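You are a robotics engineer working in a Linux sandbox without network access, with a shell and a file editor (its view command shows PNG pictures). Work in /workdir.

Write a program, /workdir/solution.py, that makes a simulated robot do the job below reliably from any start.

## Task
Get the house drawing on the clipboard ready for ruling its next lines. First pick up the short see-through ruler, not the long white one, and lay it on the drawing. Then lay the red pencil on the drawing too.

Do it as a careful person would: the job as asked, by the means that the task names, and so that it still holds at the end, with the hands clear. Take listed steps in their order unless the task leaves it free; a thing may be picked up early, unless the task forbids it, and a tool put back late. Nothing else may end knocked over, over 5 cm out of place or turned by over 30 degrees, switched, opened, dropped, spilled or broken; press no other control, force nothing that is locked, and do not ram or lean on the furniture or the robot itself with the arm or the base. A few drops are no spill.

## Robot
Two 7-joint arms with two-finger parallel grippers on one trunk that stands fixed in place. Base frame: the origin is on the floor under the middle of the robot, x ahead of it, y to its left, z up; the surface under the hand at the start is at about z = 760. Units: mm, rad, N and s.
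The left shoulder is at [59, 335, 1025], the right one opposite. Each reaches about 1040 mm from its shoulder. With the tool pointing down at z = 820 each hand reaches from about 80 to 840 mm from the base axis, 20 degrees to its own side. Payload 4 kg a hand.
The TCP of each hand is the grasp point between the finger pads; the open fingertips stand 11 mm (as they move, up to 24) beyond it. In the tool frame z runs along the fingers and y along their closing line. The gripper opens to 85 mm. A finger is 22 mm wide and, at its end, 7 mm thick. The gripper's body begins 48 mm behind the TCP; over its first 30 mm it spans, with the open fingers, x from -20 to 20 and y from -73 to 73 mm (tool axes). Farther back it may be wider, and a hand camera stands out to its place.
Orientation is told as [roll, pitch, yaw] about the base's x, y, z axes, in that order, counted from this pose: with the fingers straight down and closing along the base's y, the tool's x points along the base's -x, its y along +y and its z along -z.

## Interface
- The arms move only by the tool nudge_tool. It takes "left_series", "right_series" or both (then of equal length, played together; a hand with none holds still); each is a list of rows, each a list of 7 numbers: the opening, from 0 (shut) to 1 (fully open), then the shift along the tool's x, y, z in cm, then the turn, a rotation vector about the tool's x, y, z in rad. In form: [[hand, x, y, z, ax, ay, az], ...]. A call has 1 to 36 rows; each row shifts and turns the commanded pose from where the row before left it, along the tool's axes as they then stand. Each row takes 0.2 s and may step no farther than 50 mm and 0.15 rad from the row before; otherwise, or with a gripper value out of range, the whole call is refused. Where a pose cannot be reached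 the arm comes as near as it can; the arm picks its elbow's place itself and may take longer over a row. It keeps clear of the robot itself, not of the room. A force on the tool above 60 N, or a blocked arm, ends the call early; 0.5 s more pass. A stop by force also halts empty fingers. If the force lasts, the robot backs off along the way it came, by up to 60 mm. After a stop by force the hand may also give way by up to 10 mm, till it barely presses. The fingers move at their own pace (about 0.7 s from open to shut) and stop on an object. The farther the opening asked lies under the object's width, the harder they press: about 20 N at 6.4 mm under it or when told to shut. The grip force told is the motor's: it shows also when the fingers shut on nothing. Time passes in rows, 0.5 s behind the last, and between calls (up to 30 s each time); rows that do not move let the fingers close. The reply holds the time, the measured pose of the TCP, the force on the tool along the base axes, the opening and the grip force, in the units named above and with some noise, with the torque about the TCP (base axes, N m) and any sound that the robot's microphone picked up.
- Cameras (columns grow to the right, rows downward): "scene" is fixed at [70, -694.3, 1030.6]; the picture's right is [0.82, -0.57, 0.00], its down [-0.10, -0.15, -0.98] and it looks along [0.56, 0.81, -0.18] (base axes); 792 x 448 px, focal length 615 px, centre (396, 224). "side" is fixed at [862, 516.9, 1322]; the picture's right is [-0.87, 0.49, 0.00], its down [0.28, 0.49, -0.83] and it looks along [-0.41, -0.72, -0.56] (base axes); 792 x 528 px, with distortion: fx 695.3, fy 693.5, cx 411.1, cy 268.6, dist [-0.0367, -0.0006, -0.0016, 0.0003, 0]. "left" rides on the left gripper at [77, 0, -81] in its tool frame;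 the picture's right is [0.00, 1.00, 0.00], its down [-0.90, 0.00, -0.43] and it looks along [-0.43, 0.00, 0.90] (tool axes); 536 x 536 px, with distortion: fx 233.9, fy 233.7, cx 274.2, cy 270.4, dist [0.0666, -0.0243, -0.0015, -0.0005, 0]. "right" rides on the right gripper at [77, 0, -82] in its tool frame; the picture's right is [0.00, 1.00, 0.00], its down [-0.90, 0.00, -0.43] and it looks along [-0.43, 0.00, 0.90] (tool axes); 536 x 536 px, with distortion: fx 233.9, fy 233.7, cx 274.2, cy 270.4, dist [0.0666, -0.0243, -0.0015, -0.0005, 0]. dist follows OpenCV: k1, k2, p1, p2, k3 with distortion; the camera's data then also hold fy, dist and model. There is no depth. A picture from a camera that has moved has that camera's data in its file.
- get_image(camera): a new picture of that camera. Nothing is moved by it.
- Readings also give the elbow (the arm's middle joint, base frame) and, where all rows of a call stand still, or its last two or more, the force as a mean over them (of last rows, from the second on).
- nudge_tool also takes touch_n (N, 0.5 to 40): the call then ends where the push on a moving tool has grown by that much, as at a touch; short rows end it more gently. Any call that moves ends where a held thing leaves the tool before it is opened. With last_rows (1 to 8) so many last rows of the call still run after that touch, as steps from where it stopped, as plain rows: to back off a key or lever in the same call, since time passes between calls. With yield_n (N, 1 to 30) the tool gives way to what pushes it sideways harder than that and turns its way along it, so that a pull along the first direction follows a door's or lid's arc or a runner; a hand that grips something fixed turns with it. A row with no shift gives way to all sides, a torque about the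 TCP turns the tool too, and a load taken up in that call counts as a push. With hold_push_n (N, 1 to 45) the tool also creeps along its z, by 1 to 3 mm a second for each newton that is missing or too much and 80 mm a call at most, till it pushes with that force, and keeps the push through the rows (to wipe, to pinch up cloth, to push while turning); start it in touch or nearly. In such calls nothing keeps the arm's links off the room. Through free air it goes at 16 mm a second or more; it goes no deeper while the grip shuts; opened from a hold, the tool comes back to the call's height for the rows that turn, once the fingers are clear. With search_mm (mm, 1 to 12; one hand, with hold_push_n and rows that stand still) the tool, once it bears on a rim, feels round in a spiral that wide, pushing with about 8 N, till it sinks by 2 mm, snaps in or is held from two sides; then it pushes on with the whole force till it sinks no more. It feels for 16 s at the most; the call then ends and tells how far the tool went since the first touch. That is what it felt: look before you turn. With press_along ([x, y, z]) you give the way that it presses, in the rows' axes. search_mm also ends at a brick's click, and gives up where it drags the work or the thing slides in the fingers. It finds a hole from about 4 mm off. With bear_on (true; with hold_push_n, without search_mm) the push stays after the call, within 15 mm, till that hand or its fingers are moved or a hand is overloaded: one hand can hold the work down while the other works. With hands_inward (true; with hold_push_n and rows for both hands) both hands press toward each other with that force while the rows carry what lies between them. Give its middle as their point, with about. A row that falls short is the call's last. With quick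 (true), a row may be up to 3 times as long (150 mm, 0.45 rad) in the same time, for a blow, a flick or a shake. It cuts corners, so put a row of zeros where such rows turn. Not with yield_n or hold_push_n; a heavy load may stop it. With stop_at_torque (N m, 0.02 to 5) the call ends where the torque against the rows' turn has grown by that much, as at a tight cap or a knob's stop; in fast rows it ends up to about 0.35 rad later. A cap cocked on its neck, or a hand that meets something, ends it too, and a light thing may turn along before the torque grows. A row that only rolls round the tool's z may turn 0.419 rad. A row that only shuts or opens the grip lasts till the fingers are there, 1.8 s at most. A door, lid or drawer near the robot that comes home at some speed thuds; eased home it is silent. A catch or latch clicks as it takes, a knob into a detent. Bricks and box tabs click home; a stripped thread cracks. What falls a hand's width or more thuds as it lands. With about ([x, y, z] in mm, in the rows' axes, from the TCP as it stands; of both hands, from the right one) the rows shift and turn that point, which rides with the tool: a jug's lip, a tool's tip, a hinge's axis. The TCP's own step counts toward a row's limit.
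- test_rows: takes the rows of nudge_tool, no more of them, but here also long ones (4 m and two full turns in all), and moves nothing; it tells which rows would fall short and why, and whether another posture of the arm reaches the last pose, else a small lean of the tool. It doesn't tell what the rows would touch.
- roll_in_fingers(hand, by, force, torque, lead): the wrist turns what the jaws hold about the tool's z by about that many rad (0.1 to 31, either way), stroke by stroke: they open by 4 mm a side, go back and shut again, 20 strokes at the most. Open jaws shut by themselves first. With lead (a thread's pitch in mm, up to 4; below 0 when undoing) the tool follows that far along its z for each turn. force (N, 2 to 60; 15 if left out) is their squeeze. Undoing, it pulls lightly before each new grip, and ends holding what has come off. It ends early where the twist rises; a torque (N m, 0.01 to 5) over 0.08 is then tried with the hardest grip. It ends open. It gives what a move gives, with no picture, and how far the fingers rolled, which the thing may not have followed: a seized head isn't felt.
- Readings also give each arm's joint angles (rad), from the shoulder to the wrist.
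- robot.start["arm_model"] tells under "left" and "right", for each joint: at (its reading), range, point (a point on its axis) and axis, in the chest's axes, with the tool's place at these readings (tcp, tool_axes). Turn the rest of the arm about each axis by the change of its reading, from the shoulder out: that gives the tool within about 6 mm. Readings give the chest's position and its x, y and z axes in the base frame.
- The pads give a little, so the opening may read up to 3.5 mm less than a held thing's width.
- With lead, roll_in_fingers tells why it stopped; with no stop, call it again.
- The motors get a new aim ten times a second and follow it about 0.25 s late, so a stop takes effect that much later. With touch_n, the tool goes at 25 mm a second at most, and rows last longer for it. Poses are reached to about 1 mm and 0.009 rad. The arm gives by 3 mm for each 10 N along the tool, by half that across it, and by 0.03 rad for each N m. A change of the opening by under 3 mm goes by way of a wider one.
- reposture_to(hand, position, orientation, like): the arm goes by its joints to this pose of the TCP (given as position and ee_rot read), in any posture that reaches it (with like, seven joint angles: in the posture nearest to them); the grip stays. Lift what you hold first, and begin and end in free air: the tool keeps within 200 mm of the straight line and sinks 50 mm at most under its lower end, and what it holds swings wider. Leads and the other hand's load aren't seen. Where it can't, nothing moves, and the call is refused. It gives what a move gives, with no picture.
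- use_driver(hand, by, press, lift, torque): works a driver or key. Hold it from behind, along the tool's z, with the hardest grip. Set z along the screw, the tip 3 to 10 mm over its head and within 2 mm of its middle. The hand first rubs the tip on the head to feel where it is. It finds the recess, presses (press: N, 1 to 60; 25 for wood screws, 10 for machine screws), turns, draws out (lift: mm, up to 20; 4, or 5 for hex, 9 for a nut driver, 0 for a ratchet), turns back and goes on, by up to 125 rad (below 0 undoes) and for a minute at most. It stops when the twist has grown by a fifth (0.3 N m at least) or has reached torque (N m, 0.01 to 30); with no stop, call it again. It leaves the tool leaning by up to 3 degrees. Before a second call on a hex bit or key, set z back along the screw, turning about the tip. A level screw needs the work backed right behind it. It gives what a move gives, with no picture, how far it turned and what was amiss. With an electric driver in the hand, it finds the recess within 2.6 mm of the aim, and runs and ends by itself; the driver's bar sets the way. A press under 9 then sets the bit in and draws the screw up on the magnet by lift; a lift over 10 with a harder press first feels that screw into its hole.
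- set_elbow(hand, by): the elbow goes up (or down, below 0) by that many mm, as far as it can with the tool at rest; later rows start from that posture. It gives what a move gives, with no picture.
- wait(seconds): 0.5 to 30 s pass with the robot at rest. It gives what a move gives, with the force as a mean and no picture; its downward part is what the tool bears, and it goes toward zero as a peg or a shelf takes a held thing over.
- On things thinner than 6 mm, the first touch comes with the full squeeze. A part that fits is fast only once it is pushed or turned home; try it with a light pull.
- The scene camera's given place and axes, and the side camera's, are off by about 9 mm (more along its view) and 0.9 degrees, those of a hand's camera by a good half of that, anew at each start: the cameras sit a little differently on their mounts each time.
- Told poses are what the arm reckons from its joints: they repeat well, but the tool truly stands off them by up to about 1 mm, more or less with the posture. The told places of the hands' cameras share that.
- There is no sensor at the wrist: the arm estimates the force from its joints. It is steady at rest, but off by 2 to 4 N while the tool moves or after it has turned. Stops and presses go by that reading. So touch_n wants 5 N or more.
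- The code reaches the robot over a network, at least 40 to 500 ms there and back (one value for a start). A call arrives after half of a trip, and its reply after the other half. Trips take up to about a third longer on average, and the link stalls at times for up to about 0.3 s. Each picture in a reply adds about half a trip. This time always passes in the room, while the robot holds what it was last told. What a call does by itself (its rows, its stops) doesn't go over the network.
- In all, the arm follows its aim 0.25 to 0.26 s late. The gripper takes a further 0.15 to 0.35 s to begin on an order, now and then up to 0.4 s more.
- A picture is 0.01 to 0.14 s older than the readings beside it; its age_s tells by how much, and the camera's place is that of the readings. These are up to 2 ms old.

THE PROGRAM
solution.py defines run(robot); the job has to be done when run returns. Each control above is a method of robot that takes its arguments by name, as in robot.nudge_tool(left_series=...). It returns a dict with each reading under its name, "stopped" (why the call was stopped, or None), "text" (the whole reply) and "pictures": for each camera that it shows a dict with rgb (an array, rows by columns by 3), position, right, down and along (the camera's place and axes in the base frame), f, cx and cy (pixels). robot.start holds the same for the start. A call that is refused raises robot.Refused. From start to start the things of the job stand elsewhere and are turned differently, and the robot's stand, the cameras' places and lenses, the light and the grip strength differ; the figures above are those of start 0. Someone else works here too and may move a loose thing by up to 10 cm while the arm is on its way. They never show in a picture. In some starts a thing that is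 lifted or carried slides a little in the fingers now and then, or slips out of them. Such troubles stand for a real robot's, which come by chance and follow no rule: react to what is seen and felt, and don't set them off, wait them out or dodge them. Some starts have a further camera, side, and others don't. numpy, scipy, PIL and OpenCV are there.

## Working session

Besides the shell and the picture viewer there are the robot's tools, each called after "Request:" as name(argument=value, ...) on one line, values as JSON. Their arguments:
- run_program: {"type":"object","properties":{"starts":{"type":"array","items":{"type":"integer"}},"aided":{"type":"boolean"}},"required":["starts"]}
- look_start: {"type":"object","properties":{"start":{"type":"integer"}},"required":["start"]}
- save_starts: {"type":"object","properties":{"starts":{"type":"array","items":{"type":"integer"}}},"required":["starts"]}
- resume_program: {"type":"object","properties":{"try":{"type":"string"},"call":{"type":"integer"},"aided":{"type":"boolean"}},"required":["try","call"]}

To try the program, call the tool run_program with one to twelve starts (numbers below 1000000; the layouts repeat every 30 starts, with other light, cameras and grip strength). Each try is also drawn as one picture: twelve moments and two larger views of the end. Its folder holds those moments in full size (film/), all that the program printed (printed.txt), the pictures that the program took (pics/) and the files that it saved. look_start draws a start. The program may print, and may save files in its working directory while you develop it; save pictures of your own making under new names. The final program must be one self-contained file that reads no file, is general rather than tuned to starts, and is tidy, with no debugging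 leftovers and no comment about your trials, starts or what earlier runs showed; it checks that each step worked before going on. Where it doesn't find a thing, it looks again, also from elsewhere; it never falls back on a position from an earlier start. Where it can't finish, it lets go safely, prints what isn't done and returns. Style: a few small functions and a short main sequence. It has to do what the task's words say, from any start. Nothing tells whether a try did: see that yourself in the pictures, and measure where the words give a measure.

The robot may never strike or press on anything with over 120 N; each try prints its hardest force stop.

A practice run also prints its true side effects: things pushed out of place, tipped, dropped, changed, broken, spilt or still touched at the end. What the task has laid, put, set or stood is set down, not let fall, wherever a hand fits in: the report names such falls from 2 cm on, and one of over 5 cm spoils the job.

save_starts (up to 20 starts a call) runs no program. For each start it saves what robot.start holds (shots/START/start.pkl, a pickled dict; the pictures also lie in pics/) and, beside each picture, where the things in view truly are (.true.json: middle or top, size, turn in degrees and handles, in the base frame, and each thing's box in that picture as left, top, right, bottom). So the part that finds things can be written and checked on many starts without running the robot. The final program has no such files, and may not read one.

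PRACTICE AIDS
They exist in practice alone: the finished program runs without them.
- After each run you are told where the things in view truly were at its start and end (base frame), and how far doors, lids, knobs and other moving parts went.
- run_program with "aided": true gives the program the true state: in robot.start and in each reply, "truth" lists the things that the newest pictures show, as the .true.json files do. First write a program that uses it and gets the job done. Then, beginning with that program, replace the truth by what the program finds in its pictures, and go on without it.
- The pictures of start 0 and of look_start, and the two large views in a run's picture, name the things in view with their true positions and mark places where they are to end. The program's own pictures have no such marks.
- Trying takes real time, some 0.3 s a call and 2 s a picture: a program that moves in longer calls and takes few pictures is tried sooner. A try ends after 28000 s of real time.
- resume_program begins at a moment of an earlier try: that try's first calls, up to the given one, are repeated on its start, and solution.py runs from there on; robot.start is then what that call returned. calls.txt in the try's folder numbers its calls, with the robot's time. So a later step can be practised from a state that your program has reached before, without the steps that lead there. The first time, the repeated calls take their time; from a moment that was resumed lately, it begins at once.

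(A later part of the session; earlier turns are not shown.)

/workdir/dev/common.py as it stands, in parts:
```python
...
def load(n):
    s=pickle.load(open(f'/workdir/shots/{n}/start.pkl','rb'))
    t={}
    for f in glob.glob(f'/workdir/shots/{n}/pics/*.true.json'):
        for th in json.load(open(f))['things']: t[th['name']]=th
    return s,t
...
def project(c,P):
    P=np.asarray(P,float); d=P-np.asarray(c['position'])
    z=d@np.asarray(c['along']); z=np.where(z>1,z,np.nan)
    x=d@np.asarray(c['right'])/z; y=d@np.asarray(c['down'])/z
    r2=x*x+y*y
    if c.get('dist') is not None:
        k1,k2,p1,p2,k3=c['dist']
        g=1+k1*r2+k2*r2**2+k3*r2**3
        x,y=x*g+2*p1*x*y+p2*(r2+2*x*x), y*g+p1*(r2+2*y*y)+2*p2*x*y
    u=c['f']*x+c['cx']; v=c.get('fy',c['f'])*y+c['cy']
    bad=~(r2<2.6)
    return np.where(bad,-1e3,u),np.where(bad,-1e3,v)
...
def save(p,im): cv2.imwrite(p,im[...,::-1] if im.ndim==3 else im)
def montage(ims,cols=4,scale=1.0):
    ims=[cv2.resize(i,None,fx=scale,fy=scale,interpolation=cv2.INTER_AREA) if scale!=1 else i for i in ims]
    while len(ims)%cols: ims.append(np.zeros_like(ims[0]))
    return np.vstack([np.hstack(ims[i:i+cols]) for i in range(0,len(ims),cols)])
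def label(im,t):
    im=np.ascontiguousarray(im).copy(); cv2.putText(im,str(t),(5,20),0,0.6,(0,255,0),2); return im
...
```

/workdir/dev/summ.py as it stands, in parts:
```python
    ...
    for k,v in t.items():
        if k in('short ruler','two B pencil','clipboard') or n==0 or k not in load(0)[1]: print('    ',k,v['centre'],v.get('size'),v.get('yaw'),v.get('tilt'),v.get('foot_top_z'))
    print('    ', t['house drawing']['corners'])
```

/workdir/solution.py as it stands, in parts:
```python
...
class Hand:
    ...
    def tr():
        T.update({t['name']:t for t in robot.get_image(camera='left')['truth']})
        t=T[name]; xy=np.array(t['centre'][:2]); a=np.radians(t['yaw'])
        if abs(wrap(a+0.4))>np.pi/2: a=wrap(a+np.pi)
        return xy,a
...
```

View /workdir/dev/m0.png

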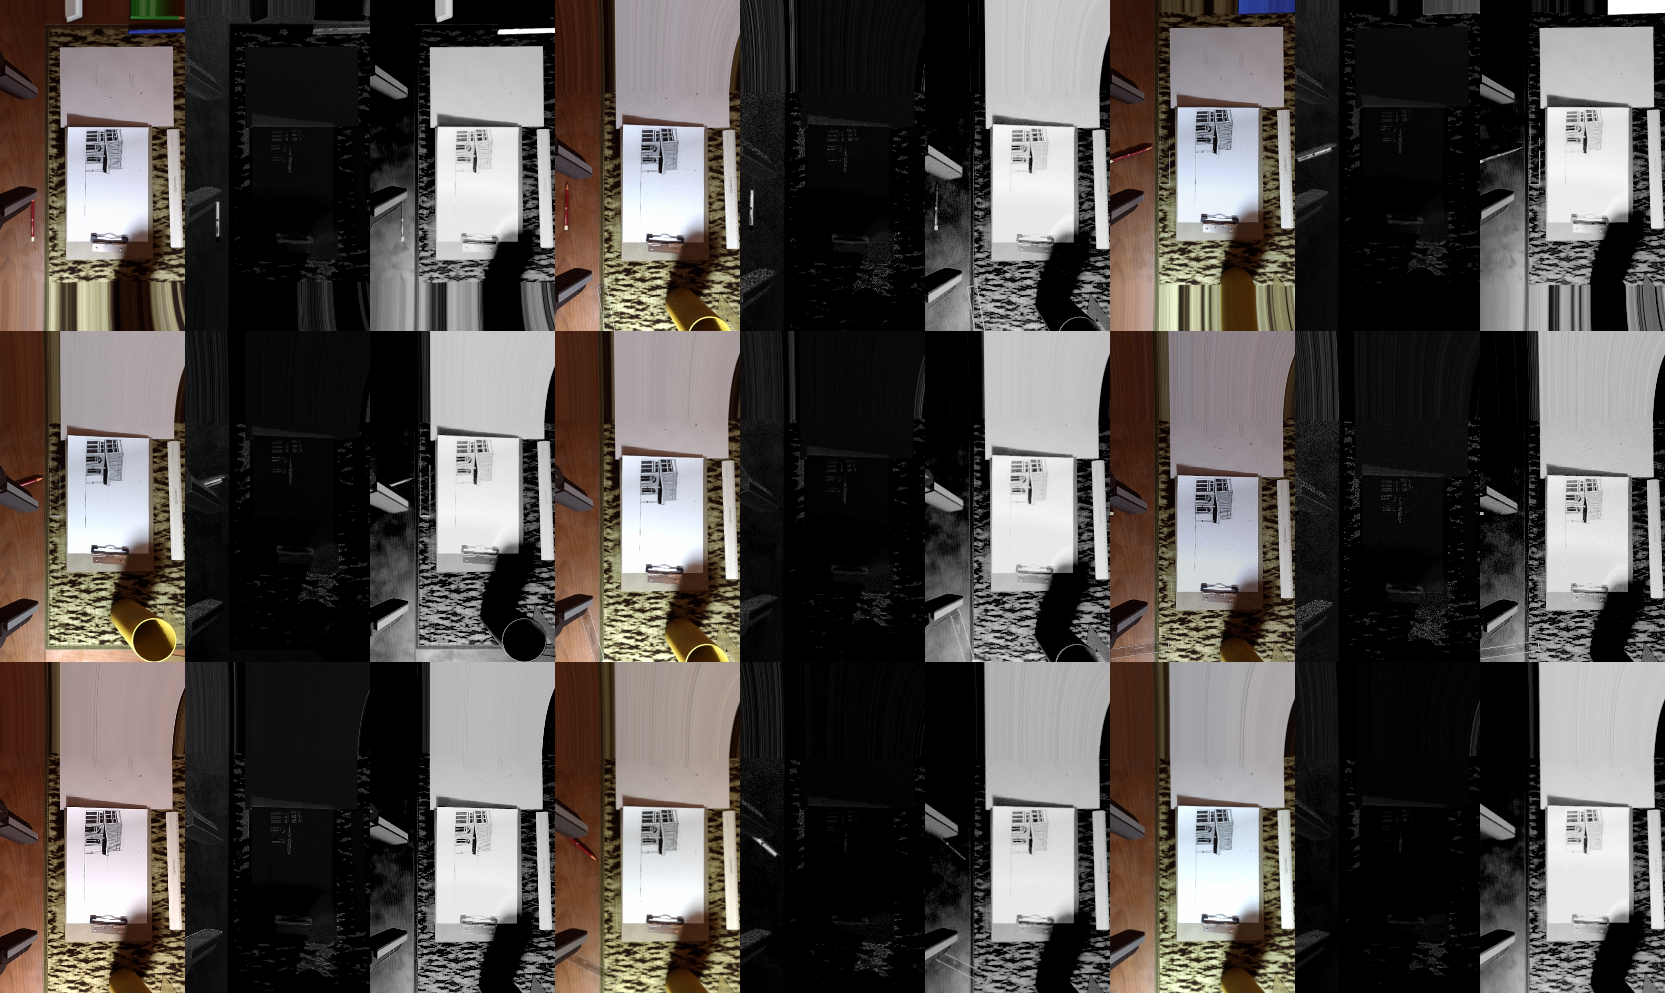

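```bash
cd /workdir/dev; cat > vis.py <<'E'
"""Lay the short see-through ruler, then the red pencil, on the house drawing.

Lengths are in mm, angles in rad, places in the base frame.
"""
import itertools
from collections import namedtuple

import cv2
import numpy as np
from scipy.optimize import least_squares
from scipy.spatial.transform import Rotation as Rot

DESK_Z = 760.0
SHEET_Z = DESK_Z + 3.5
SHEET_SIZE = (297.0, 210.0)


def unit(angle):
    return np.array([np.cos(angle), np.sin(angle)])


def wrap(angle):
    return (angle + np.pi) % (2 * np.pi) - np.pi


class Oblong(namedtuple("Oblong", "xy angle size")):
    """A level rectangle: its middle, the direction of its length, its length and width."""

    def outer(self, local):
        return self.xy + np.asarray(local) @ [unit(self.angle), unit(self.angle + np.pi / 2)]

    def depth(self, points):
        """How far the points lie inside it (below 0: outside)."""
        local = (points - self.xy) @ np.transpose([unit(self.angle), unit(self.angle + np.pi / 2)])
        return (np.divide(self.size, 2) - np.abs(local)).min(-1)

    def rim(self):
        return self.outer(np.multiply(list(itertools.product(np.linspace(-0.5, 0.5, 17), (-0.5, 0.5))), self.size))

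    def raster(self, step):
        """Its points as a picture: columns run along it, rows to its left."""
        cols, rows = (step * np.arange(-int(s / 2 / step), int(s / 2 / step) + 1) for s in self.size)
        return self.outer(np.dstack(np.meshgrid(cols, rows)))


# ---------------------------------------------------------------- hand cameras

class View:
    """A hand camera's picture; mount is the camera's shift and turn from its told place."""

    def __init__(self, picture, mount):
        told = np.column_stack([picture[axis] for axis in ("right", "down", "along")])
        self.picture = picture
        self.eye = picture["position"] + told @ mount[:3]
        self.axes = told @ Rot.from_rotvec(mount[3:]).as_matrix()

    def rays(self, xy, z=DESK_Z):
        return (xy - self.eye[:2]) @ self.axes[:2] + (z - self.eye[2]) * self.axes[2]

    def on_desk(self, rays):
        way = np.asarray(rays) @ self.axes.T
        return self.eye[:2] + way[..., :2] * (DESK_Z - self.eye[2]) / way[..., 2:]

    def colours(self, xy, z=DESK_Z):
        """The colours at a raster of points, and which of them show past the open fingers."""
        pic, rays = self.picture, self.rays(xy, z)
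        x, y = (np.clip(rays[..., i] / np.maximum(rays[..., 2], 1), -2, 2) for i in (0, 1))
        r2 = x * x + y * y
        k1, k2, p1, p2, k3 = pic.get("dist", np.zeros(5))
        gain = 1 + r2 * (k1 + r2 * (k2 + r2 * k3))
        u = pic["f"] * (x * gain + 2 * p1 * x * y + p2 * (r2 + 2 * x * x)) + pic["cx"]
        v = pic.get("fy", pic["f"]) * (y * gain + p1 * (r2 + 2 * y * y) + 2 * p2 * x * y) + pic["cy"]
        rows, cols = pic["rgb"].shape[:2]
        seen = (r2 < 2.6) & (u > 1) & (u < cols - 2) & (v > 1) & (v < rows - 2)
        seen &= (y < 0.1) | ((np.abs(x) < 0.26) & (y < 0.66))
        rgb = cv2.remap(np.float32(pic["rgb"]), np.float32(u), np.float32(v), cv2.INTER_CUBIC,
                        borderMode=cv2.BORDER_REPLICATE)
        return np.clip(rgb, 0, 255), seen


def blur(image, sigma):
    return cv2.GaussianBlur(image, (0, 0), sigma)


def patch_shift(patch, window):
    """The columns and rows by which a patch lies off a window's middle; None if unclear."""
    fit = cv2.matchTemplate(window, patch, cv2.TM_CCOEFF_NORMED)
    _, best, _, (col, row) = cv2.minMaxLoc(fit)
    rival = cv2.circle(fit.copy(), (col, row), 4, -1, -1).max()
    if best < max(0.6, rival + 0.15) or min(col, row) < 1 or max(col, row) > len(fit) - 2:
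        return None
    before, after = fit[[row, row - 1], [col - 1, col]], fit[[row, row + 1], [col + 1, col]]
    return (col, row) + 0.5 * (before - after) / (before + after - 2 * best - 1e-6) - len(fit) // 2


def shared_rays(a, b, step=1.5, half=16):
    """For two views, pairs of rays that meet the same spot of the desk's pattern."""
    xy = Oblong((a.eye[:2] + b.eye[:2]) / 2, 0, (900, 900)).raster(step)
    grains, usable = [], True
    for view in (a, b):
        rgb, seen = view.colours(xy)
        shade = np.log(rgb.mean(2) + 15)
        grains.append(blur(shade, 0.8) - blur(shade, 4))
        usable = usable & cv2.erode(np.uint8(seen), np.ones((2 * half + 5,) * 2))
    pairs = []
    for row, col in itertools.product(range(2 * half, len(xy) - 2 * half, half), repeat=2):
        if usable[row, col]:
            shift = patch_shift(*(grain[row - n:row + n + 1, col - n:col + n + 1]
                                  for grain, n in zip(grains, (half, 2 * half))))
            if shift is not None:
                pairs.append([a.rays(xy[row, col]), b.rays(xy[row, col] + step * shift)])
    return np.reshape(pairs, (-1, 2, 3))


def fit_mount(pictures):
    """The mount error with which several pictures of one camera agree about the desk."""
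    def misses(mount, matches):
        gaps = [View(a, mount).on_desk(rays[:, 0]) - View(b, mount).on_desk(rays[:, 1]) for a, b, rays in matches]
        return np.append(np.concatenate(gaps), 0.3 * mount / usual)

    mount, usual = np.zeros(6), np.array([4, 4, 4, 0.01, 0.01, 0.01])
    for loss, scale in (("soft_l1", 1.5), ("cauchy", 0.4)):
        matches = [(a, b, shared_rays(View(a, mount), View(b, mount))) for a, b in itertools.combinations(pictures, 2)]
        mount = least_squares(misses, mount, loss=loss, f_scale=scale, x_scale=usual, args=(matches,)).x
    return mount


# ---------------------------------------------------------------- finding things

def beside(image, rows):
    """At each cell, the image's value that many rows farther on."""
    return np.roll(image, -round(rows), axis=0)


def mean_along(image, cells):
    return cv2.blur(image, (int(cells) | 1, 1), borderType=cv2.BORDER_CONSTANT)


def line_score(image, step, length, flank):
    """How well a line of this length stands out along the rows, up to 1."""
    image = mean_along(image, 7 / step)
    rise = image - np.maximum(beside(image, -flank / step), beside(image, flank / step))
    return mean_along(np.maximum(np.tanh(rise), -0.4), length / step)


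def clear_edges(rgb, step, sheet_depth):
    """Clear plastic has edges paler than the desk; on paper they are slight steps of shade."""
    warm, blue = rgb[..., :2].mean(2), rgb[..., 2]
    around = blur(warm, 6 / step) + 1
    pale = (blue - warm * blur(blue, 6 / step) / around) / (around + 40)
    slope = np.hypot(*np.gradient(blur(np.log(warm + 20), 0.7 / step), step))
    return 30 * pale * (sheet_depth < -4) + 150 * blur(slope, 0.6 / step) * (sheet_depth > 4)


def ruler_score(image, step):
    sides, ends = line_score(image, step, 158, 2.8), line_score(cv2.transpose(image), step, 21, 2.8)
    a, b = beside(sides, -12.1 / step), beside(sides, 12.1 / step)
    both_ends = cv2.transpose(beside(ends, -79.5 / step) + beside(ends, 79.5 / step))
    return 0.35 * np.minimum(a, b) + 0.2 * (a + b) + 0.125 * both_ends


def redness(rgb, step, sheet_depth):
    red, green, blue = cv2.split(np.log(rgb + 12))
    return 3 * blur(np.minimum(red + blue - 2 * green, 1.5 * (red - green)), 1.2 / step)


def pencil_score(image, step):
    stub = cv2.transpose(line_score(image, step, 24, 7.5))
    overlong = np.maximum(beside(stub, -72 / step), beside(stub, 72 / step))
    return line_score(image, step, 98, 7.5) - 0.5 * cv2.transpose(np.maximum(overlong, 0))


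def whiteness(rgb, step, sheet_depth):
    return 8 * np.log(rgb.min(2) + 20)


def sheet_score(image, step):
    def opposite_edges(image, length, gap):
        rise = mean_along(np.tanh(beside(image, 3 / step) - beside(image, -3 / step)), length / step)
        return beside(rise, -gap / 2 / step) - beside(rise, gap / 2 / step)

    return (opposite_edges(image, *SHEET_SIZE) + opposite_edges(cv2.transpose(image), *SHEET_SIZE[::-1]).T) / 4


Kind = namedtuple("Kind", "name size height layer score sure")
SHEET = Kind("house drawing", SHEET_SIZE, 3.5, whiteness, sheet_score, 0.6)
RULER = Kind("short ruler", (160, 25), 1.5, clear_edges, ruler_score, 0.55)
PENCIL = Kind("red pencil", (122, 8), 4.5, redness, pencil_score, 0.55)


def sweep(view, kind, sheet, area, step, angles, z):
    """For each direction, the score and place of the best match within the area, best first."""
    xy = area.raster(step)
    rgb, seen = view.colours(xy, z)
    image = np.float32(kind.layer(rgb, step, sheet and sheet.depth(xy)) * seen)
    middle = (image.shape[1] // 2, image.shape[0] // 2)
    matches = []
    for angle in angles:
        turn = cv2.getRotationMatrix2D(middle, np.degrees(angle - area.angle), 1.0)
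        _, score, _, cell = cv2.minMaxLoc(kind.score(cv2.warpAffine(image, turn, image.shape[::-1]), step))
        place = area._replace(angle=angle).outer(step * np.subtract(cell, middle))
        matches.append((score, Oblong(place, angle, kind.size)))
    return sorted(matches, key=lambda match: -match[0])


def candidates(view, kind, sheet=None):
    """The scores and places of the few likeliest matches in a view, best first."""
    span = min(850, 2.8 * (view.eye[2] - DESK_Z))
    whole = Oblong(view.on_desk([0, -0.2, 1]), 0, (span, span))
    rough = []
    for _, new in sweep(view, kind, sheet, whole, 1.35, np.radians(range(0, 180, 2)), DESK_Z + kind.height):
        if all(np.linalg.norm(new.xy - old.xy) > 25 or abs(np.sin(new.angle - old.angle)) > 0.3 for old in rough):
            rough.append(new)
    fine = [sweep(view, kind, sheet, guess._replace(size=np.add(kind.size, (70, 40))), 0.5,
                  guess.angle + np.radians(np.linspace(-2, 2, 17)), ground_z(guess.xy, sheet) + kind.height)[0]
            for guess in rough[:4]]
    return sorted(fine, key=lambda match: -match[0])


def ground_z(xy, sheet):
    return SHEET_Z if sheet and sheet.depth(xy) > 0 else DESK_Z


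def spot_thing(view, kind, sheet):
    score, place = candidates(view, kind, sheet)[0]
    return place if score > kind.sure else None


def spot_drawing(view):
    """The sheet that has a sketch on it, with its length pointing to its blanker half."""
    for score, sheet in candidates(view, SHEET):
        rgb, seen = view.colours(sheet._replace(size=np.subtract(SHEET_SIZE, 50)).raster(1.0), SHEET_Z)
        grey = rgb.mean(2)
        ink = grey < 0.75 * cv2.morphologyEx(grey, cv2.MORPH_CLOSE, np.ones((21, 21)))
        if score > SHEET.sure and seen.mean() > 0.98 and 0.02 < ink.mean() < 0.25:
            behind, ahead = (half.mean() for half in np.array_split(ink, 2, axis=1))
            return sheet if ahead < behind else sheet._replace(angle=sheet.angle + np.pi)
    return None
E
cat > ev.py <<'E'
from common import *
from vis import *
import time,sys
from multiprocessing import Pool
cv2.setNumThreads(1)
M=pickle.load(open('mounts.pkl','rb'))
K={'r':(RULER,'short ruler'),'p':(PENCIL,'two B pencil'),'s':(SHEET,'house drawing')}
kind,NAME=K[sys.argv[1]]
def items():
    if 'shots' in sys.argv:
        for n in range(40):
            s,T=load(n)
            for sd in ('left','right'): yield f'{n}{sd[0]}',s['pictures'][sd],np.zeros(6),T
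        return
    for f in sorted(glob.glob('../runs/00[89]*/log.pkl')):
        k=0; T=load(int(f.split('start')[1].split('/')[0]))[1]
        for e in pickle.load(open(f,'rb')):
            T={**T,**{t['name']:t for t in e['truth'] or []}}
            if (f,e['side']) not in M or e['tag']=='start': continue
            if kind is SHEET and e['tag'] not in 'AB': continue
            yield f.split('start')[1][:2]+e['tag']+e['side'][0],e['pic'],M[f,e['side']],T
def one(it):
    name,pic,m,T=it
    v=View(pic,m); sheet=Oblong(np.array(T['house drawing']['centre'][:2]),np.pi/2,SHEET_SIZE)
    F=candidates(v,kind,None if kind is SHEET else sheet)
    out=[]
    if NAME not in T: return []
    t=T[NAME]; a=np.radians(t.get('yaw',90)); tr=Oblong(np.array(t['centre'][:2]),a,kind.size); vis=v.colours(tr.raster(2))[1].mean()
    hit=False
    for sc,o in F:
        d=o.xy-tr.xy; da=np.degrees(np.arctan(np.tan(o.angle-a))); err=(d@unit(a),d@unit(a+np.pi/2),da)
        if abs(err[1])<(22 if 'shots' in sys.argv else 6) and abs(da)<8 and abs(err[0])<(15 if kind is SHEET else 90):
            if not hit: out.append(('hit',name,sc,o,vis,err))
            hit=True; continue
        out.append(('fp',name,sc,o,vis,err))
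    if not hit and vis>0.9: out.append(('hit',name,0,tr,vis,(0,0,0)))
    if kind is SHEET:
        s=spot_drawing(v); print(name,round(vis,2),[round(f[0],2) for f in F],s and (np.round(s.xy-tr.xy,1),round(np.degrees(s.angle),1)))
    im=lambda o: label(v.colours(o[3]._replace(size=(210,56)).raster(0.7))[0].astype('u1'),'%s %.2f'%(o[1],o[2]))
    return [(*o,im(o)) for o in out]
if __name__=='__main__':
    R=sum(Pool(2).map(one,list(items())),[])
    fp=sorted([o for o in R if o[0]=='fp'],key=lambda o:-o[2]); h=sorted([o for o in R if o[0]=='hit' and o[4]>0.9],key=lambda o:o[2])
    E=np.abs([o[5] for o in h]); print(len(h),'err med',np.median(E,0).round(2),'max',E.max(0).round(2))
    save('m0.png',montage([o[6] for o in fp[:12]+h[:18]],6))
E
time python ev.py s; python ev.py p; cp m0.png m1.png; python ev.py r; python -c "
import cv2,numpy as np;cv2.imwrite('m0.png',np.vstack([cv2.imread('m0.png'),cv2.imread('m1.png')]))"
```

```text
14Al 0.64 [0.63, 0.61, 0.59, 0.55] (array([-58.4, 530.8]), np.float64(271.2))
14Ar 0.67 [0.64, 0.63, 0.61, 0.58] (array([-243. ,  -60.3]), np.float64(269.5))
14Br 1.0 [0.97, 0.81, 0.72, 0.68] (array([ 0.2, -3.2]), np.float64(90.2))
14Bl 1.0 [0.9, 0.74, 0.72, 0.71] (array([ 0.6, -2.7]), np.float64(91.0))
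9/Al 0.82 [0.66, 0.63, 0.61, 0.55] (array([-221.7,  456. ]), np.float64(86.2))
9/Ar 0.54 [0.67, 0.64, 0.62, 0.58] (array([ -76.4, -568. ]), np.float64(270.2))
9/Br 1.0 [0.91, 0.88, 0.75, 0.65] (array([-0.8, -2.6]), np.float64(89.8))
9/Bl 1.0 [0.93, 0.73, 0.72, 0.65] (array([-0.3, -3.6]), np.float64(90.0))
17Al 0.78 [0.65, 0.64, 0.56, 0.53] (array([-154.3,  510.9]), np.float64(180.0))
17Bl 1.0 [0.94, 0.72, 0.72, 0.71] (array([ 1.2, -4.1]), np.float64(89.8))
18Al 0.71 [0.75, 0.63, 0.62, 0.62] (array([ 1.4, 89.7]), np.float64(267.8))
18Bl 0.99 [0.88, 0.7, 0.66, 0.61] (array([ 2.2, -4.8]), np.float64(90.2))
16Al 0.49 [0.65, 0.64, 0.6, 0.56] (array([-76.5, 515.4]), np.float64(269.5))
16Ar 0.91 [0.72, 0.67, 0.66, 0.6] (array([ -23.1, -177.3]), np.float64(270.8))
16Br 1.0 [0.96, 0.81, 0.72, 0.68] (array([ 1. , -3.4]), np.float64(90.2))
16Bl 1.0 [0.9, 0.74, 0.74, 0.71] (array([ 0.8, -4.8]), np.float64(91.2))
6/Al 0.72 [0.78, 0.76, 0.66, 0.61] (array([-42.9, 547.7]), np.float64(269.2))
6/Ar 0.55 [0.75, 0.68, 0.65, 0.59] (array([ -65.5, -263.8]), np.float64(90.0))
6/Br 1.0 [0.91, 0.83, 0.66, 0.61] (array([-2.8, -3.1]), np.float64(90.0))
6/Bl 1.0 [0.92, 0.75, 0.74, 0.67] (array([ 0.1, -2.9]), np.float64(90.2))
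12Al 0.84 [0.74, 0.6, 0.59, 0.57] (array([-24.2,  23.4]), np.float64(89.5))
12Bl 1.0 [0.93, 0.74, 0.74, 0.64] (array([-3.2, -2. ]), np.float64(90.0))
13Al 0.73 [0.64, 0.63, 0.56, 0.55] (array([-156.7,  510.5]), np.float64(180.8))
13Bl 1.0 [0.96, 0.73, 0.72, 0.68] (array([ 1.6, -2.6]), np.float64(90.0))
9/Al 0.8 [0.62, 0.61, 0.58, 0.5] (array([-157.6,  514.8]), np.float64(180.0))
9/Bl 1.0 [0.92, 0.74, 0.72, 0.69] (array([ 0.6, -2.9]), np.float64(90.2))
14 err med [2.98 0.79 0.25] max [4.85 3.17 1.25]
33 err med [1.83 1.08 1.  ] max [6.02 3.33 3.5 ]
76 err med [0.78 0.95 0.25] max [3.3  3.42 1.  ]
real	0m38.117s
user	1m9.463s
sys	0m2.655s
```

View /workdir/dev/m0.png

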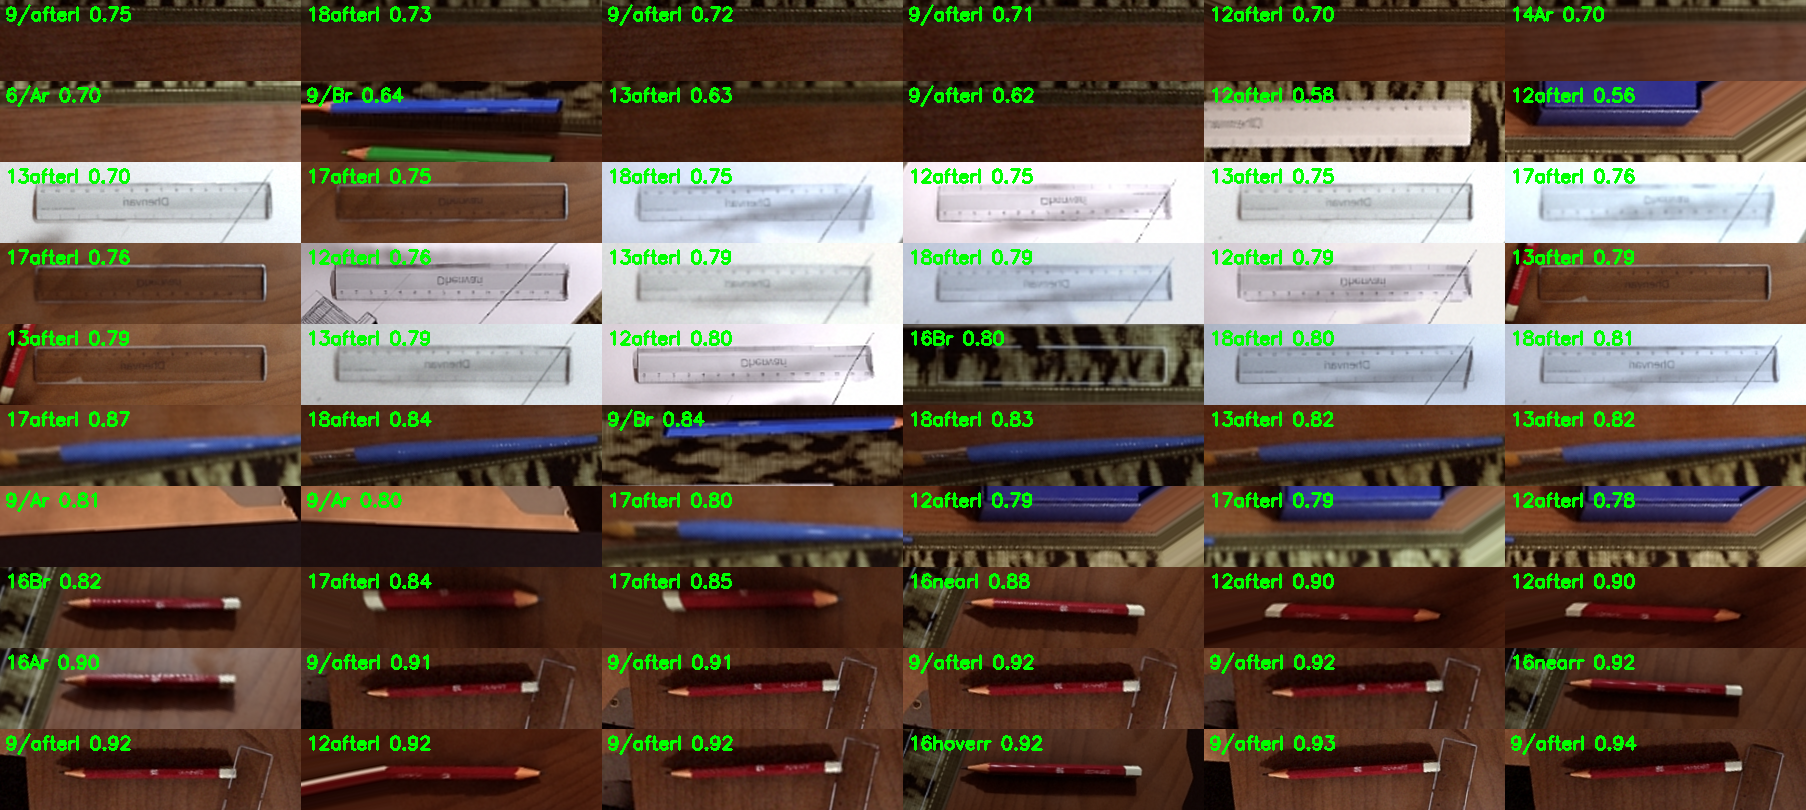

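```bash
cd /workdir/dev; python - <<'E'
s=open('vis.py').read()
s=s.replace('''    return np.roll(image, -round(rows), axis=0)
''','''    rows = round(rows)
    return np.pad(image, ((max(-rows, 0), max(rows, 0)), (0, 0)))[max(rows, 0):][:len(image)]
''')
s=s.replace("return 3 * blur(np.minimum(red + blue - 2 * green, 1.5 * (red - green)), 1.2 / step)","return 2 * blur(np.minimum(red + blue - 2 * green, 1.5 * (red - green)).clip(0), 1.8 / step)")
s=s.replace("whiteness, sheet_score, 0.6","whiteness, sheet_score, 0.8")
s=s.replace("30 * pale","25 * pale")
s=s.replace('''        if score > SHEET.sure and seen.mean() > 0.98 and 0.02 < ink.mean() < 0.25:
            behind, ahead = (half.mean() for half in np.array_split(ink, 2, axis=1))
''','''        behind, ahead = (half.mean() for half in np.array_split(ink, 2, axis=1))
        white = np.mean(rgb.min(2) > 0.7 * rgb.max(2))
        if score>0.75: print('   ',np.round([score,seen.mean(),white,behind,ahead],3))
        if score > SHEET.sure and seen.mean() > 0.98 and white > 0.7 and max(behind, ahead) > 0.05:
''')
open('vis.py','w').write(s)
E
python ev.py s | grep -v 'A[lr].*None'; python ev.py p; cp m0.png m1.png; python ev.py r; python -c "
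import cv2,numpy as np;cv2.imwrite('m0.png',np.vstack([cv2.imread('m0.png'),cv2.imread('m1.png')]))"
```

```text
    [0.956 1.    0.99  0.203 0.002]
16Br 1.0 [0.96, 0.83, 0.78, 0.75] (array([ 1. , -3.4]), np.float64(90.2))
    [0.895 1.    0.993 0.167 0.003]
16Bl 1.0 [0.9, 0.81, 0.74, 0.73] (array([ 0.8, -4.8]), np.float64(91.2))
    [0.91  1.    0.998 0.015 0.001]
    [0.878 1.    0.986 0.221 0.   ]
9/Br 1.0 [0.91, 0.88, 0.76, 0.74] (array([-0.8, -2.6]), np.float64(89.8))
    [0.931 1.    0.982 0.229 0.002]
9/Bl 1.0 [0.93, 0.83, 0.74, 0.66] (array([-0.3, -3.6]), np.float64(90.0))
    [0.93  1.    0.979 0.226 0.004]
12Bl 1.0 [0.93, 0.82, 0.74, 0.67] (array([-3.2, -2. ]), np.float64(90.0))
    [0.964 1.    0.997 0.141 0.   ]
13Bl 1.0 [0.96, 0.82, 0.73, 0.7] (array([ 1.6, -2.6]), np.float64(90.0))
    [0.968 1.    0.993 0.18  0.003]
14Br 1.0 [0.97, 0.83, 0.78, 0.74] (array([ 0.2, -3.2]), np.float64(90.2))
    [0.901 1.    0.991 0.156 0.001]
14Bl 1.0 [0.9, 0.82, 0.72, 0.71] (array([ 0.6, -2.7]), np.float64(91.0))
    [0.786 1.    0.586 0.    0.199]
    [0.776 1.    0.472 0.    0.155]
    [0.911 1.    0.995 0.173 0.001]
6/Br 1.0 [0.91, 0.83, 0.77, 0.63] (array([-2.8, -3.1]), np.float64(90.0))
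    [0.923 1.    0.996 0.148 0.001]
6/Bl 1.0 [0.92, 0.81, 0.77, 0.66] (array([ 0.1, -2.9]), np.float64(90.2))
    [0.939 1.    0.998 0.142 0.   ]
17Bl 1.0 [0.94, 0.81, 0.73, 0.71] (array([ 1.2, -4.1]), np.float64(89.8))
    [0.754 1.    0.862 0.001 0.183]
    [0.883 1.    0.995 0.159 0.002]
18Bl 0.99 [0.88, 0.71, 0.71, 0.69] (array([ 2.2, -4.8]), np.float64(90.2))
    [0.923 1.    0.984 0.215 0.002]
9/Bl 1.0 [0.92, 0.81, 0.74, 0.69] (array([ 0.6, -2.9]), np.float64(90.2))
14 err med [2.98 0.79 0.25] max [4.85 3.17 1.25]
33 err med [2.27 0.82 0.75] max [5.52 3.31 2.  ]
76 err med [0.78 0.95 0.25] max [3.3  3.42 1.  ]
```

View /workdir/dev/m0.png

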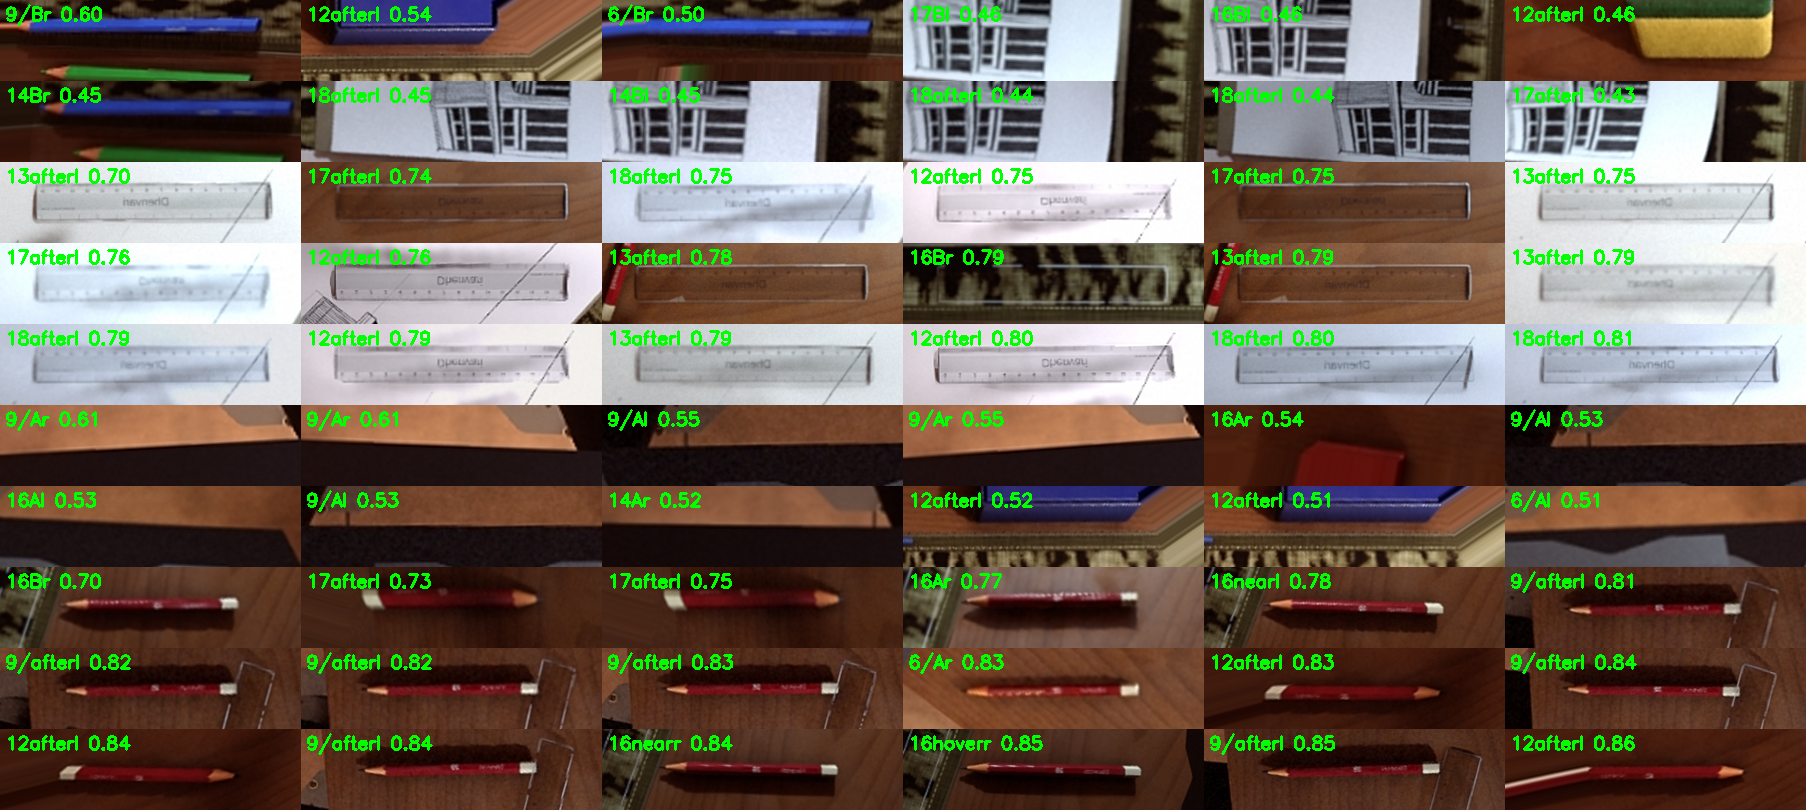

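```bash
cd /workdir/dev; python - <<'E'
s=open('vis.py').read()
s=s.replace("(0, 0)))[max(rows, 0):]",'(0, 0)), "edge")[max(rows, 0):]')
s=s.replace('''    red, green, blue = cv2.split(np.log(rgb + 12))
    return 2 * blur(np.minimum(red + blue - 2 * green, 1.5 * (red - green)).clip(0), 1.8 / step)''','''    red, green, blue = cv2.split(np.log(blur(rgb, 0.8 / step) + 12))
    return 2 * blur(np.minimum(red + blue - 2 * green, 2 * (red - green) - 0.6).clip(0), 1.6 / step)''')
s=s.replace('''    return 25 * pale * (sheet_depth < -4)''','''    pale[cv2.dilate(np.uint8(blue > 1.6 * warm + 20), np.ones((int(20 / step),) * 2)) > 0] = 0
    return 25 * pale * (sheet_depth < -4)''')
s=s.replace("image = np.float32(kind.layer(rgb, step, sheet and sheet.depth(xy)) * seen)","image = np.float32(np.where(seen, kind.layer(rgb, step, sheet and sheet.depth(xy)), UNSEEN))")
s=s.replace("        _, score, _, cell = cv2.minMaxLoc(kind.score(cv2.warpAffine(image, turn, image.shape[::-1]), step))","        turned = cv2.warpAffine(image, turn, image.shape[::-1], borderValue=UNSEEN)\n        _, score, _, cell = cv2.minMaxLoc(kind.score(turned, step))")
s=s.replace("SHEET_SIZE = (297.0, 210.0)\n","SHEET_SIZE = (297.0, 210.0)\nUNSEEN = 50.0  # stands in for hidden places, so high that nothing stands out beside them\n")
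s=s.replace("        if score>0.75: print('   ',np.round([score,seen.mean(),white,behind,ahead],3))\n","")
s=s.replace("white > 0.7 and","white > 0.8 and")
open('vis.py','w').write(s)
s=open('ev.py').read()
s=s.replace("    save('m0.png'","    print('fp',[(o[1],round(o[2],2)) for o in fp[:4]],'hit',[(o[1],round(o[2],2)) for o in h[:5]])\n    save('m0.png'").replace("fp[:12]+h[:18]","fp[:6]+h[:12]")
open('ev.py','w').write(s)
E
python ev.py s | grep -v 'A[lr].*None' | cut -c1-70; python ev.py p; python ev.py r; python ev.py p shots; cp m0.png m1.png; python ev.py r shots; python -c "
import cv2,numpy as np;cv2.imwrite('m0.png',np.vstack([cv2.imread('m0.png'),cv2.imread('m1.png')]))"
```

```text
14Br 1.0 [0.97, 0.81, 0.68, 0.65] (array([ 0.2, -3.2]), np.float64(90.
14Bl 1.0 [0.9, 0.68, 0.66, 0.61] (array([ 0.6, -2.7]), np.float64(91.0
9/Br 1.0 [0.91, 0.88, 0.63, 0.63] (array([-0.8, -2.6]), np.float64(89.
9/Bl 1.0 [0.93, 0.69, 0.66, 0.65] (array([-0.3, -3.6]), np.float64(90.
17Bl 1.0 [0.94, 0.69, 0.65, 0.64] (array([ 1.2, -4.1]), np.float64(89.
18Bl 0.99 [0.76, 0.62, 0.6, 0.54] None
16Br 1.0 [0.96, 0.81, 0.69, 0.65] (array([ 1. , -3.4]), np.float64(90.
16Bl 1.0 [0.9, 0.72, 0.69, 0.67] (array([ 0.8, -4.8]), np.float64(91.2
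6/Br 1.0 [0.91, 0.83, 0.63, 0.59] (array([-2.8, -3.1]), np.float64(90.
6/Bl 1.0 [0.92, 0.68, 0.66, 0.65] (array([ 0.1, -2.9]), np.float64(90.
12Bl 1.0 [0.93, 0.7, 0.67, 0.64] (array([-3.2, -2. ]), np.float64(90.0
13Bl 1.0 [0.96, 0.69, 0.68, 0.66] (array([ 1.6, -2.6]), np.float64(90.
9/Bl 1.0 [0.92, 0.69, 0.65, 0.61] (array([ 0.6, -2.9]), np.float64(90.
14 err med [2.98 0.67 0.25] max [4.85 3.17 1.25]
fp [('9/Br', 0.91), ('6/Br', 0.83), ('16Br', 0.81), ('14Br', 0.81)] hi
33 err med [2.17 0.78 0.75] max [11.7   3.31  3.25]
fp [('12afterl', 0.52), ('9/Ar', 0.48), ('12afterl', 0.45), ('12afterl', 0.45)] hit [('16Br', 0.63), ('16nearl', 0.68), ('9/afterl', 0.68), ('17afterl', 0.72), ('9/afterl', 0.74)]
76 err med [0.75 0.95 0.25] max [2.81 3.35 1.  ]
fp [('17Bl', 0.46), ('16Bl', 0.46), ('18afterl', 0.45), ('14Bl', 0.45)] hit [('13afterl', 0.65), ('17afterl', 0.74), ('12afterl', 0.74), ('17afterl', 0.75), ('18afterl', 0.75)]
52 err med [3.84 3.06 0.75] max [26.18 13.01  3.5 ]
fp [('30r', 0.47), ('9l', 0.45), ('25r', 0.44), ('39l', 0.43)] hit [('6r', 0.57), ('29r', 0.62), ('9l', 0.63), ('15r', 0.68), ('24l', 0.7)]
39 err med [2.34 2.31 0.25] max [9.98 9.08 1.  ]
fp [('0r', 0.48), ('12l', 0.41), ('18r', 0.4), ('7r', 0.38)] hit [('24r', 0), ('33r', 0), ('11r', 0.27), ('16r', 0.31), ('18r', 0.4)]
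```

View /workdir/dev/m0.png

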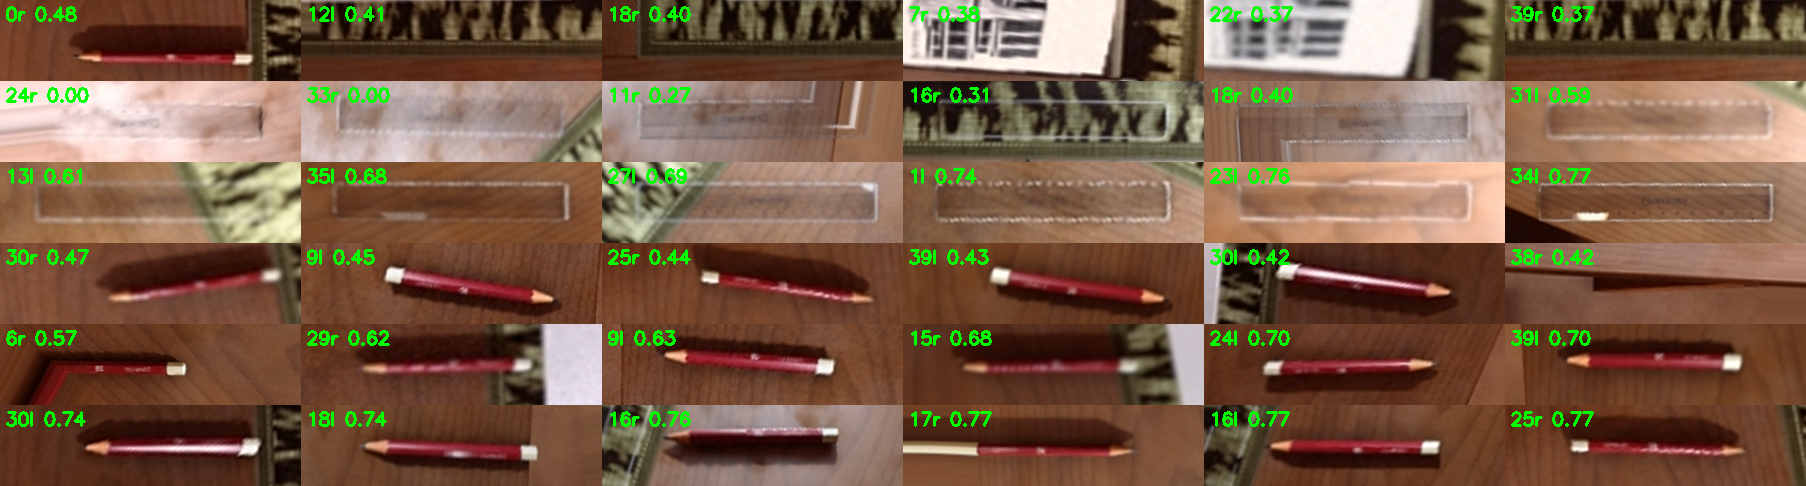

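```bash
cd /workdir/dev; python - <<'E'
s=open('vis.py').read()
s=s.replace('''    red, green, blue = cv2.split(np.log(blur(rgb, 0.8 / step) + 12))
    return 2 * blur(np.minimum(red + blue - 2 * green, 2 * (red - green) - 0.6).clip(0), 1.6 / step)''','''    red, green, blue = cv2.split(blur(rgb, 0.8 / step))
    return blur((red - 2 * green + np.minimum(blue, 1.2 * red - blue)).clip(0), 1.6 / step) / 35''')
open('vis.py','w').write(s)
E
python ev.py p;  cp m0.png m1.png; python ev.py p shots; python -c "
import cv2,numpy as np;cv2.imwrite('m0.png',np.vstack([cv2.imread('m0.png'),cv2.imread('m1.png')]))"
```

```text
33 err med [0.92 0.71 0.25] max [17.18  1.83  3.  ]
fp [('12afterl', 0.6), ('12afterl', 0.6), ('12afterl', 0.55), ('12afterl', 0.55)] hit [('9/afterl', 0.7), ('17afterl', 0.72), ('16Ar', 0.72), ('17afterl', 0.74), ('9/afterl', 0.76)]
52 err med [2.88 2.25 0.5 ] max [26.6  14.35  5.  ]
fp [('30l', 0.44), ('2r', 0.43), ('30r', 0.42), ('39l', 0.41)] hit [('6r', 0.49), ('30l', 0.55), ('16r', 0.58), ('4r', 0.73), ('11r', 0.77)]
```

View /workdir/dev/m0.png

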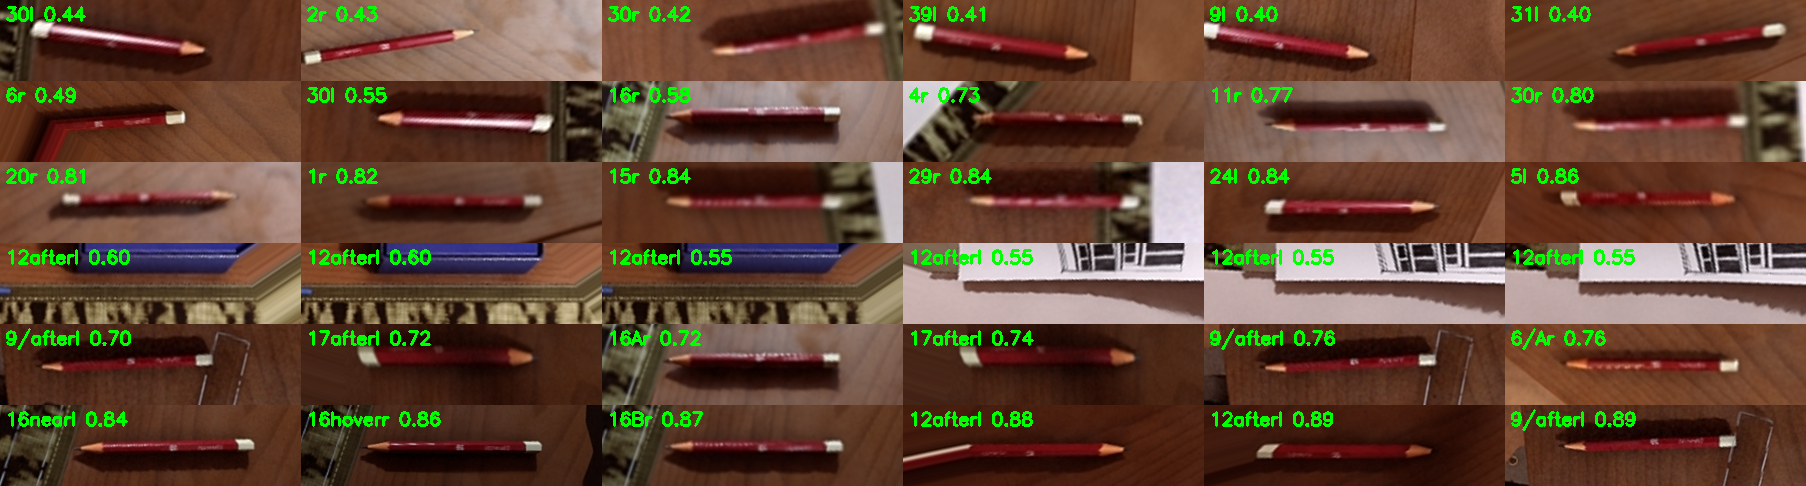

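```bash
cd /workdir/dev; python - <<'E'
s=open('vis.py').read()
s=s.replace('''    return blur((red - 2 * green + np.minimum(blue, 1.2 * red - blue)).clip(0), 1.6 / step) / 35''','''    excess = (red - 2 * green + np.minimum(blue, 2 * red - blue)) / 35
    ratio = 3 * np.log((red + 12) * (blue + 12) / (green + 12) ** 2) - 0.7
    crimson = np.minimum(excess, ratio).clip(0)
    return blur(cv2.morphologyEx(crimson, cv2.MORPH_CLOSE, np.ones((int(4 / step) | 1,) * 2)), 1.6 / step)''')
s=s.replace("beside(stub, -72 / step), beside(stub, 72 / step)","beside(stub, -80 / step), beside(stub, 80 / step)")
open('vis.py','w').write(s)
E
python ev.py p;  cp m0.png m1.png; python ev.py p shots
```

```text
33 err med [2.91 0.37 0.75] max [16.11  1.33  3.25]
fp [('12afterl', 0.5), ('12afterl', 0.49), ('12afterl', 0.47), ('12afterl', 0.46)] hit [('16Ar', 0.63), ('17afterl', 0.68), ('17afterl', 0.71), ('9/afterl', 0.74), ('16nearl', 0.74)]
52 err med [4.64 2.75 0.63] max [26.11 12.3   2.  ]
fp [('0r', 0.5), ('36r', 0.49), ('30r', 0.48), ('20l', 0.46)] hit [('30l', 0.49), ('16r', 0.51), ('6r', 0.59), ('4r', 0.62), ('11r', 0.71)]
```

```bash
cd /workdir/dev; python - <<'E'
s=open('vis.py').read()
i=s.index("    red, green, blue = cv2.split(blur(rgb, 0.8"); j=s.index("    return blur(cv2.morphologyEx(crimson")
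s=s[:i]+"    crimson = (blur(rgb, 0.5 / step) @ np.float32([1, -2.2, 0.4]) / 30).clip(0)\n"+s[j:]
open('vis.py','w').write(s)
E
python ev.py p;  cp m0.png m1.png; python ev.py p shots;python -c "
import cv2,numpy as np;cv2.imwrite('m0.png',np.vstack([cv2.imread('m0.png'),cv2.imread('m1.png')]))"
```

```text
33 err med [2.52 0.32 0.75] max [13.64  2.43  3.5 ]
fp [('6/hoverr', 0.46), ('9/afterl', 0.41), ('6/nearr', 0.4), ('9/afterl', 0.4)] hit [('16Ar', 0.52), ('16Br', 0.66), ('17afterl', 0.66), ('16nearl', 0.68), ('17afterl', 0.69)]
52 err med [4.1  2.81 1.  ] max [26.61 12.51  3.  ]
fp [('38r', 0.54), ('20l', 0.5), ('1r', 0.5), ('22r', 0.48)] hit [('16r', 0.53), ('30l', 0.54), ('6r', 0.57), ('29r', 0.58), ('4r', 0.58)]
```

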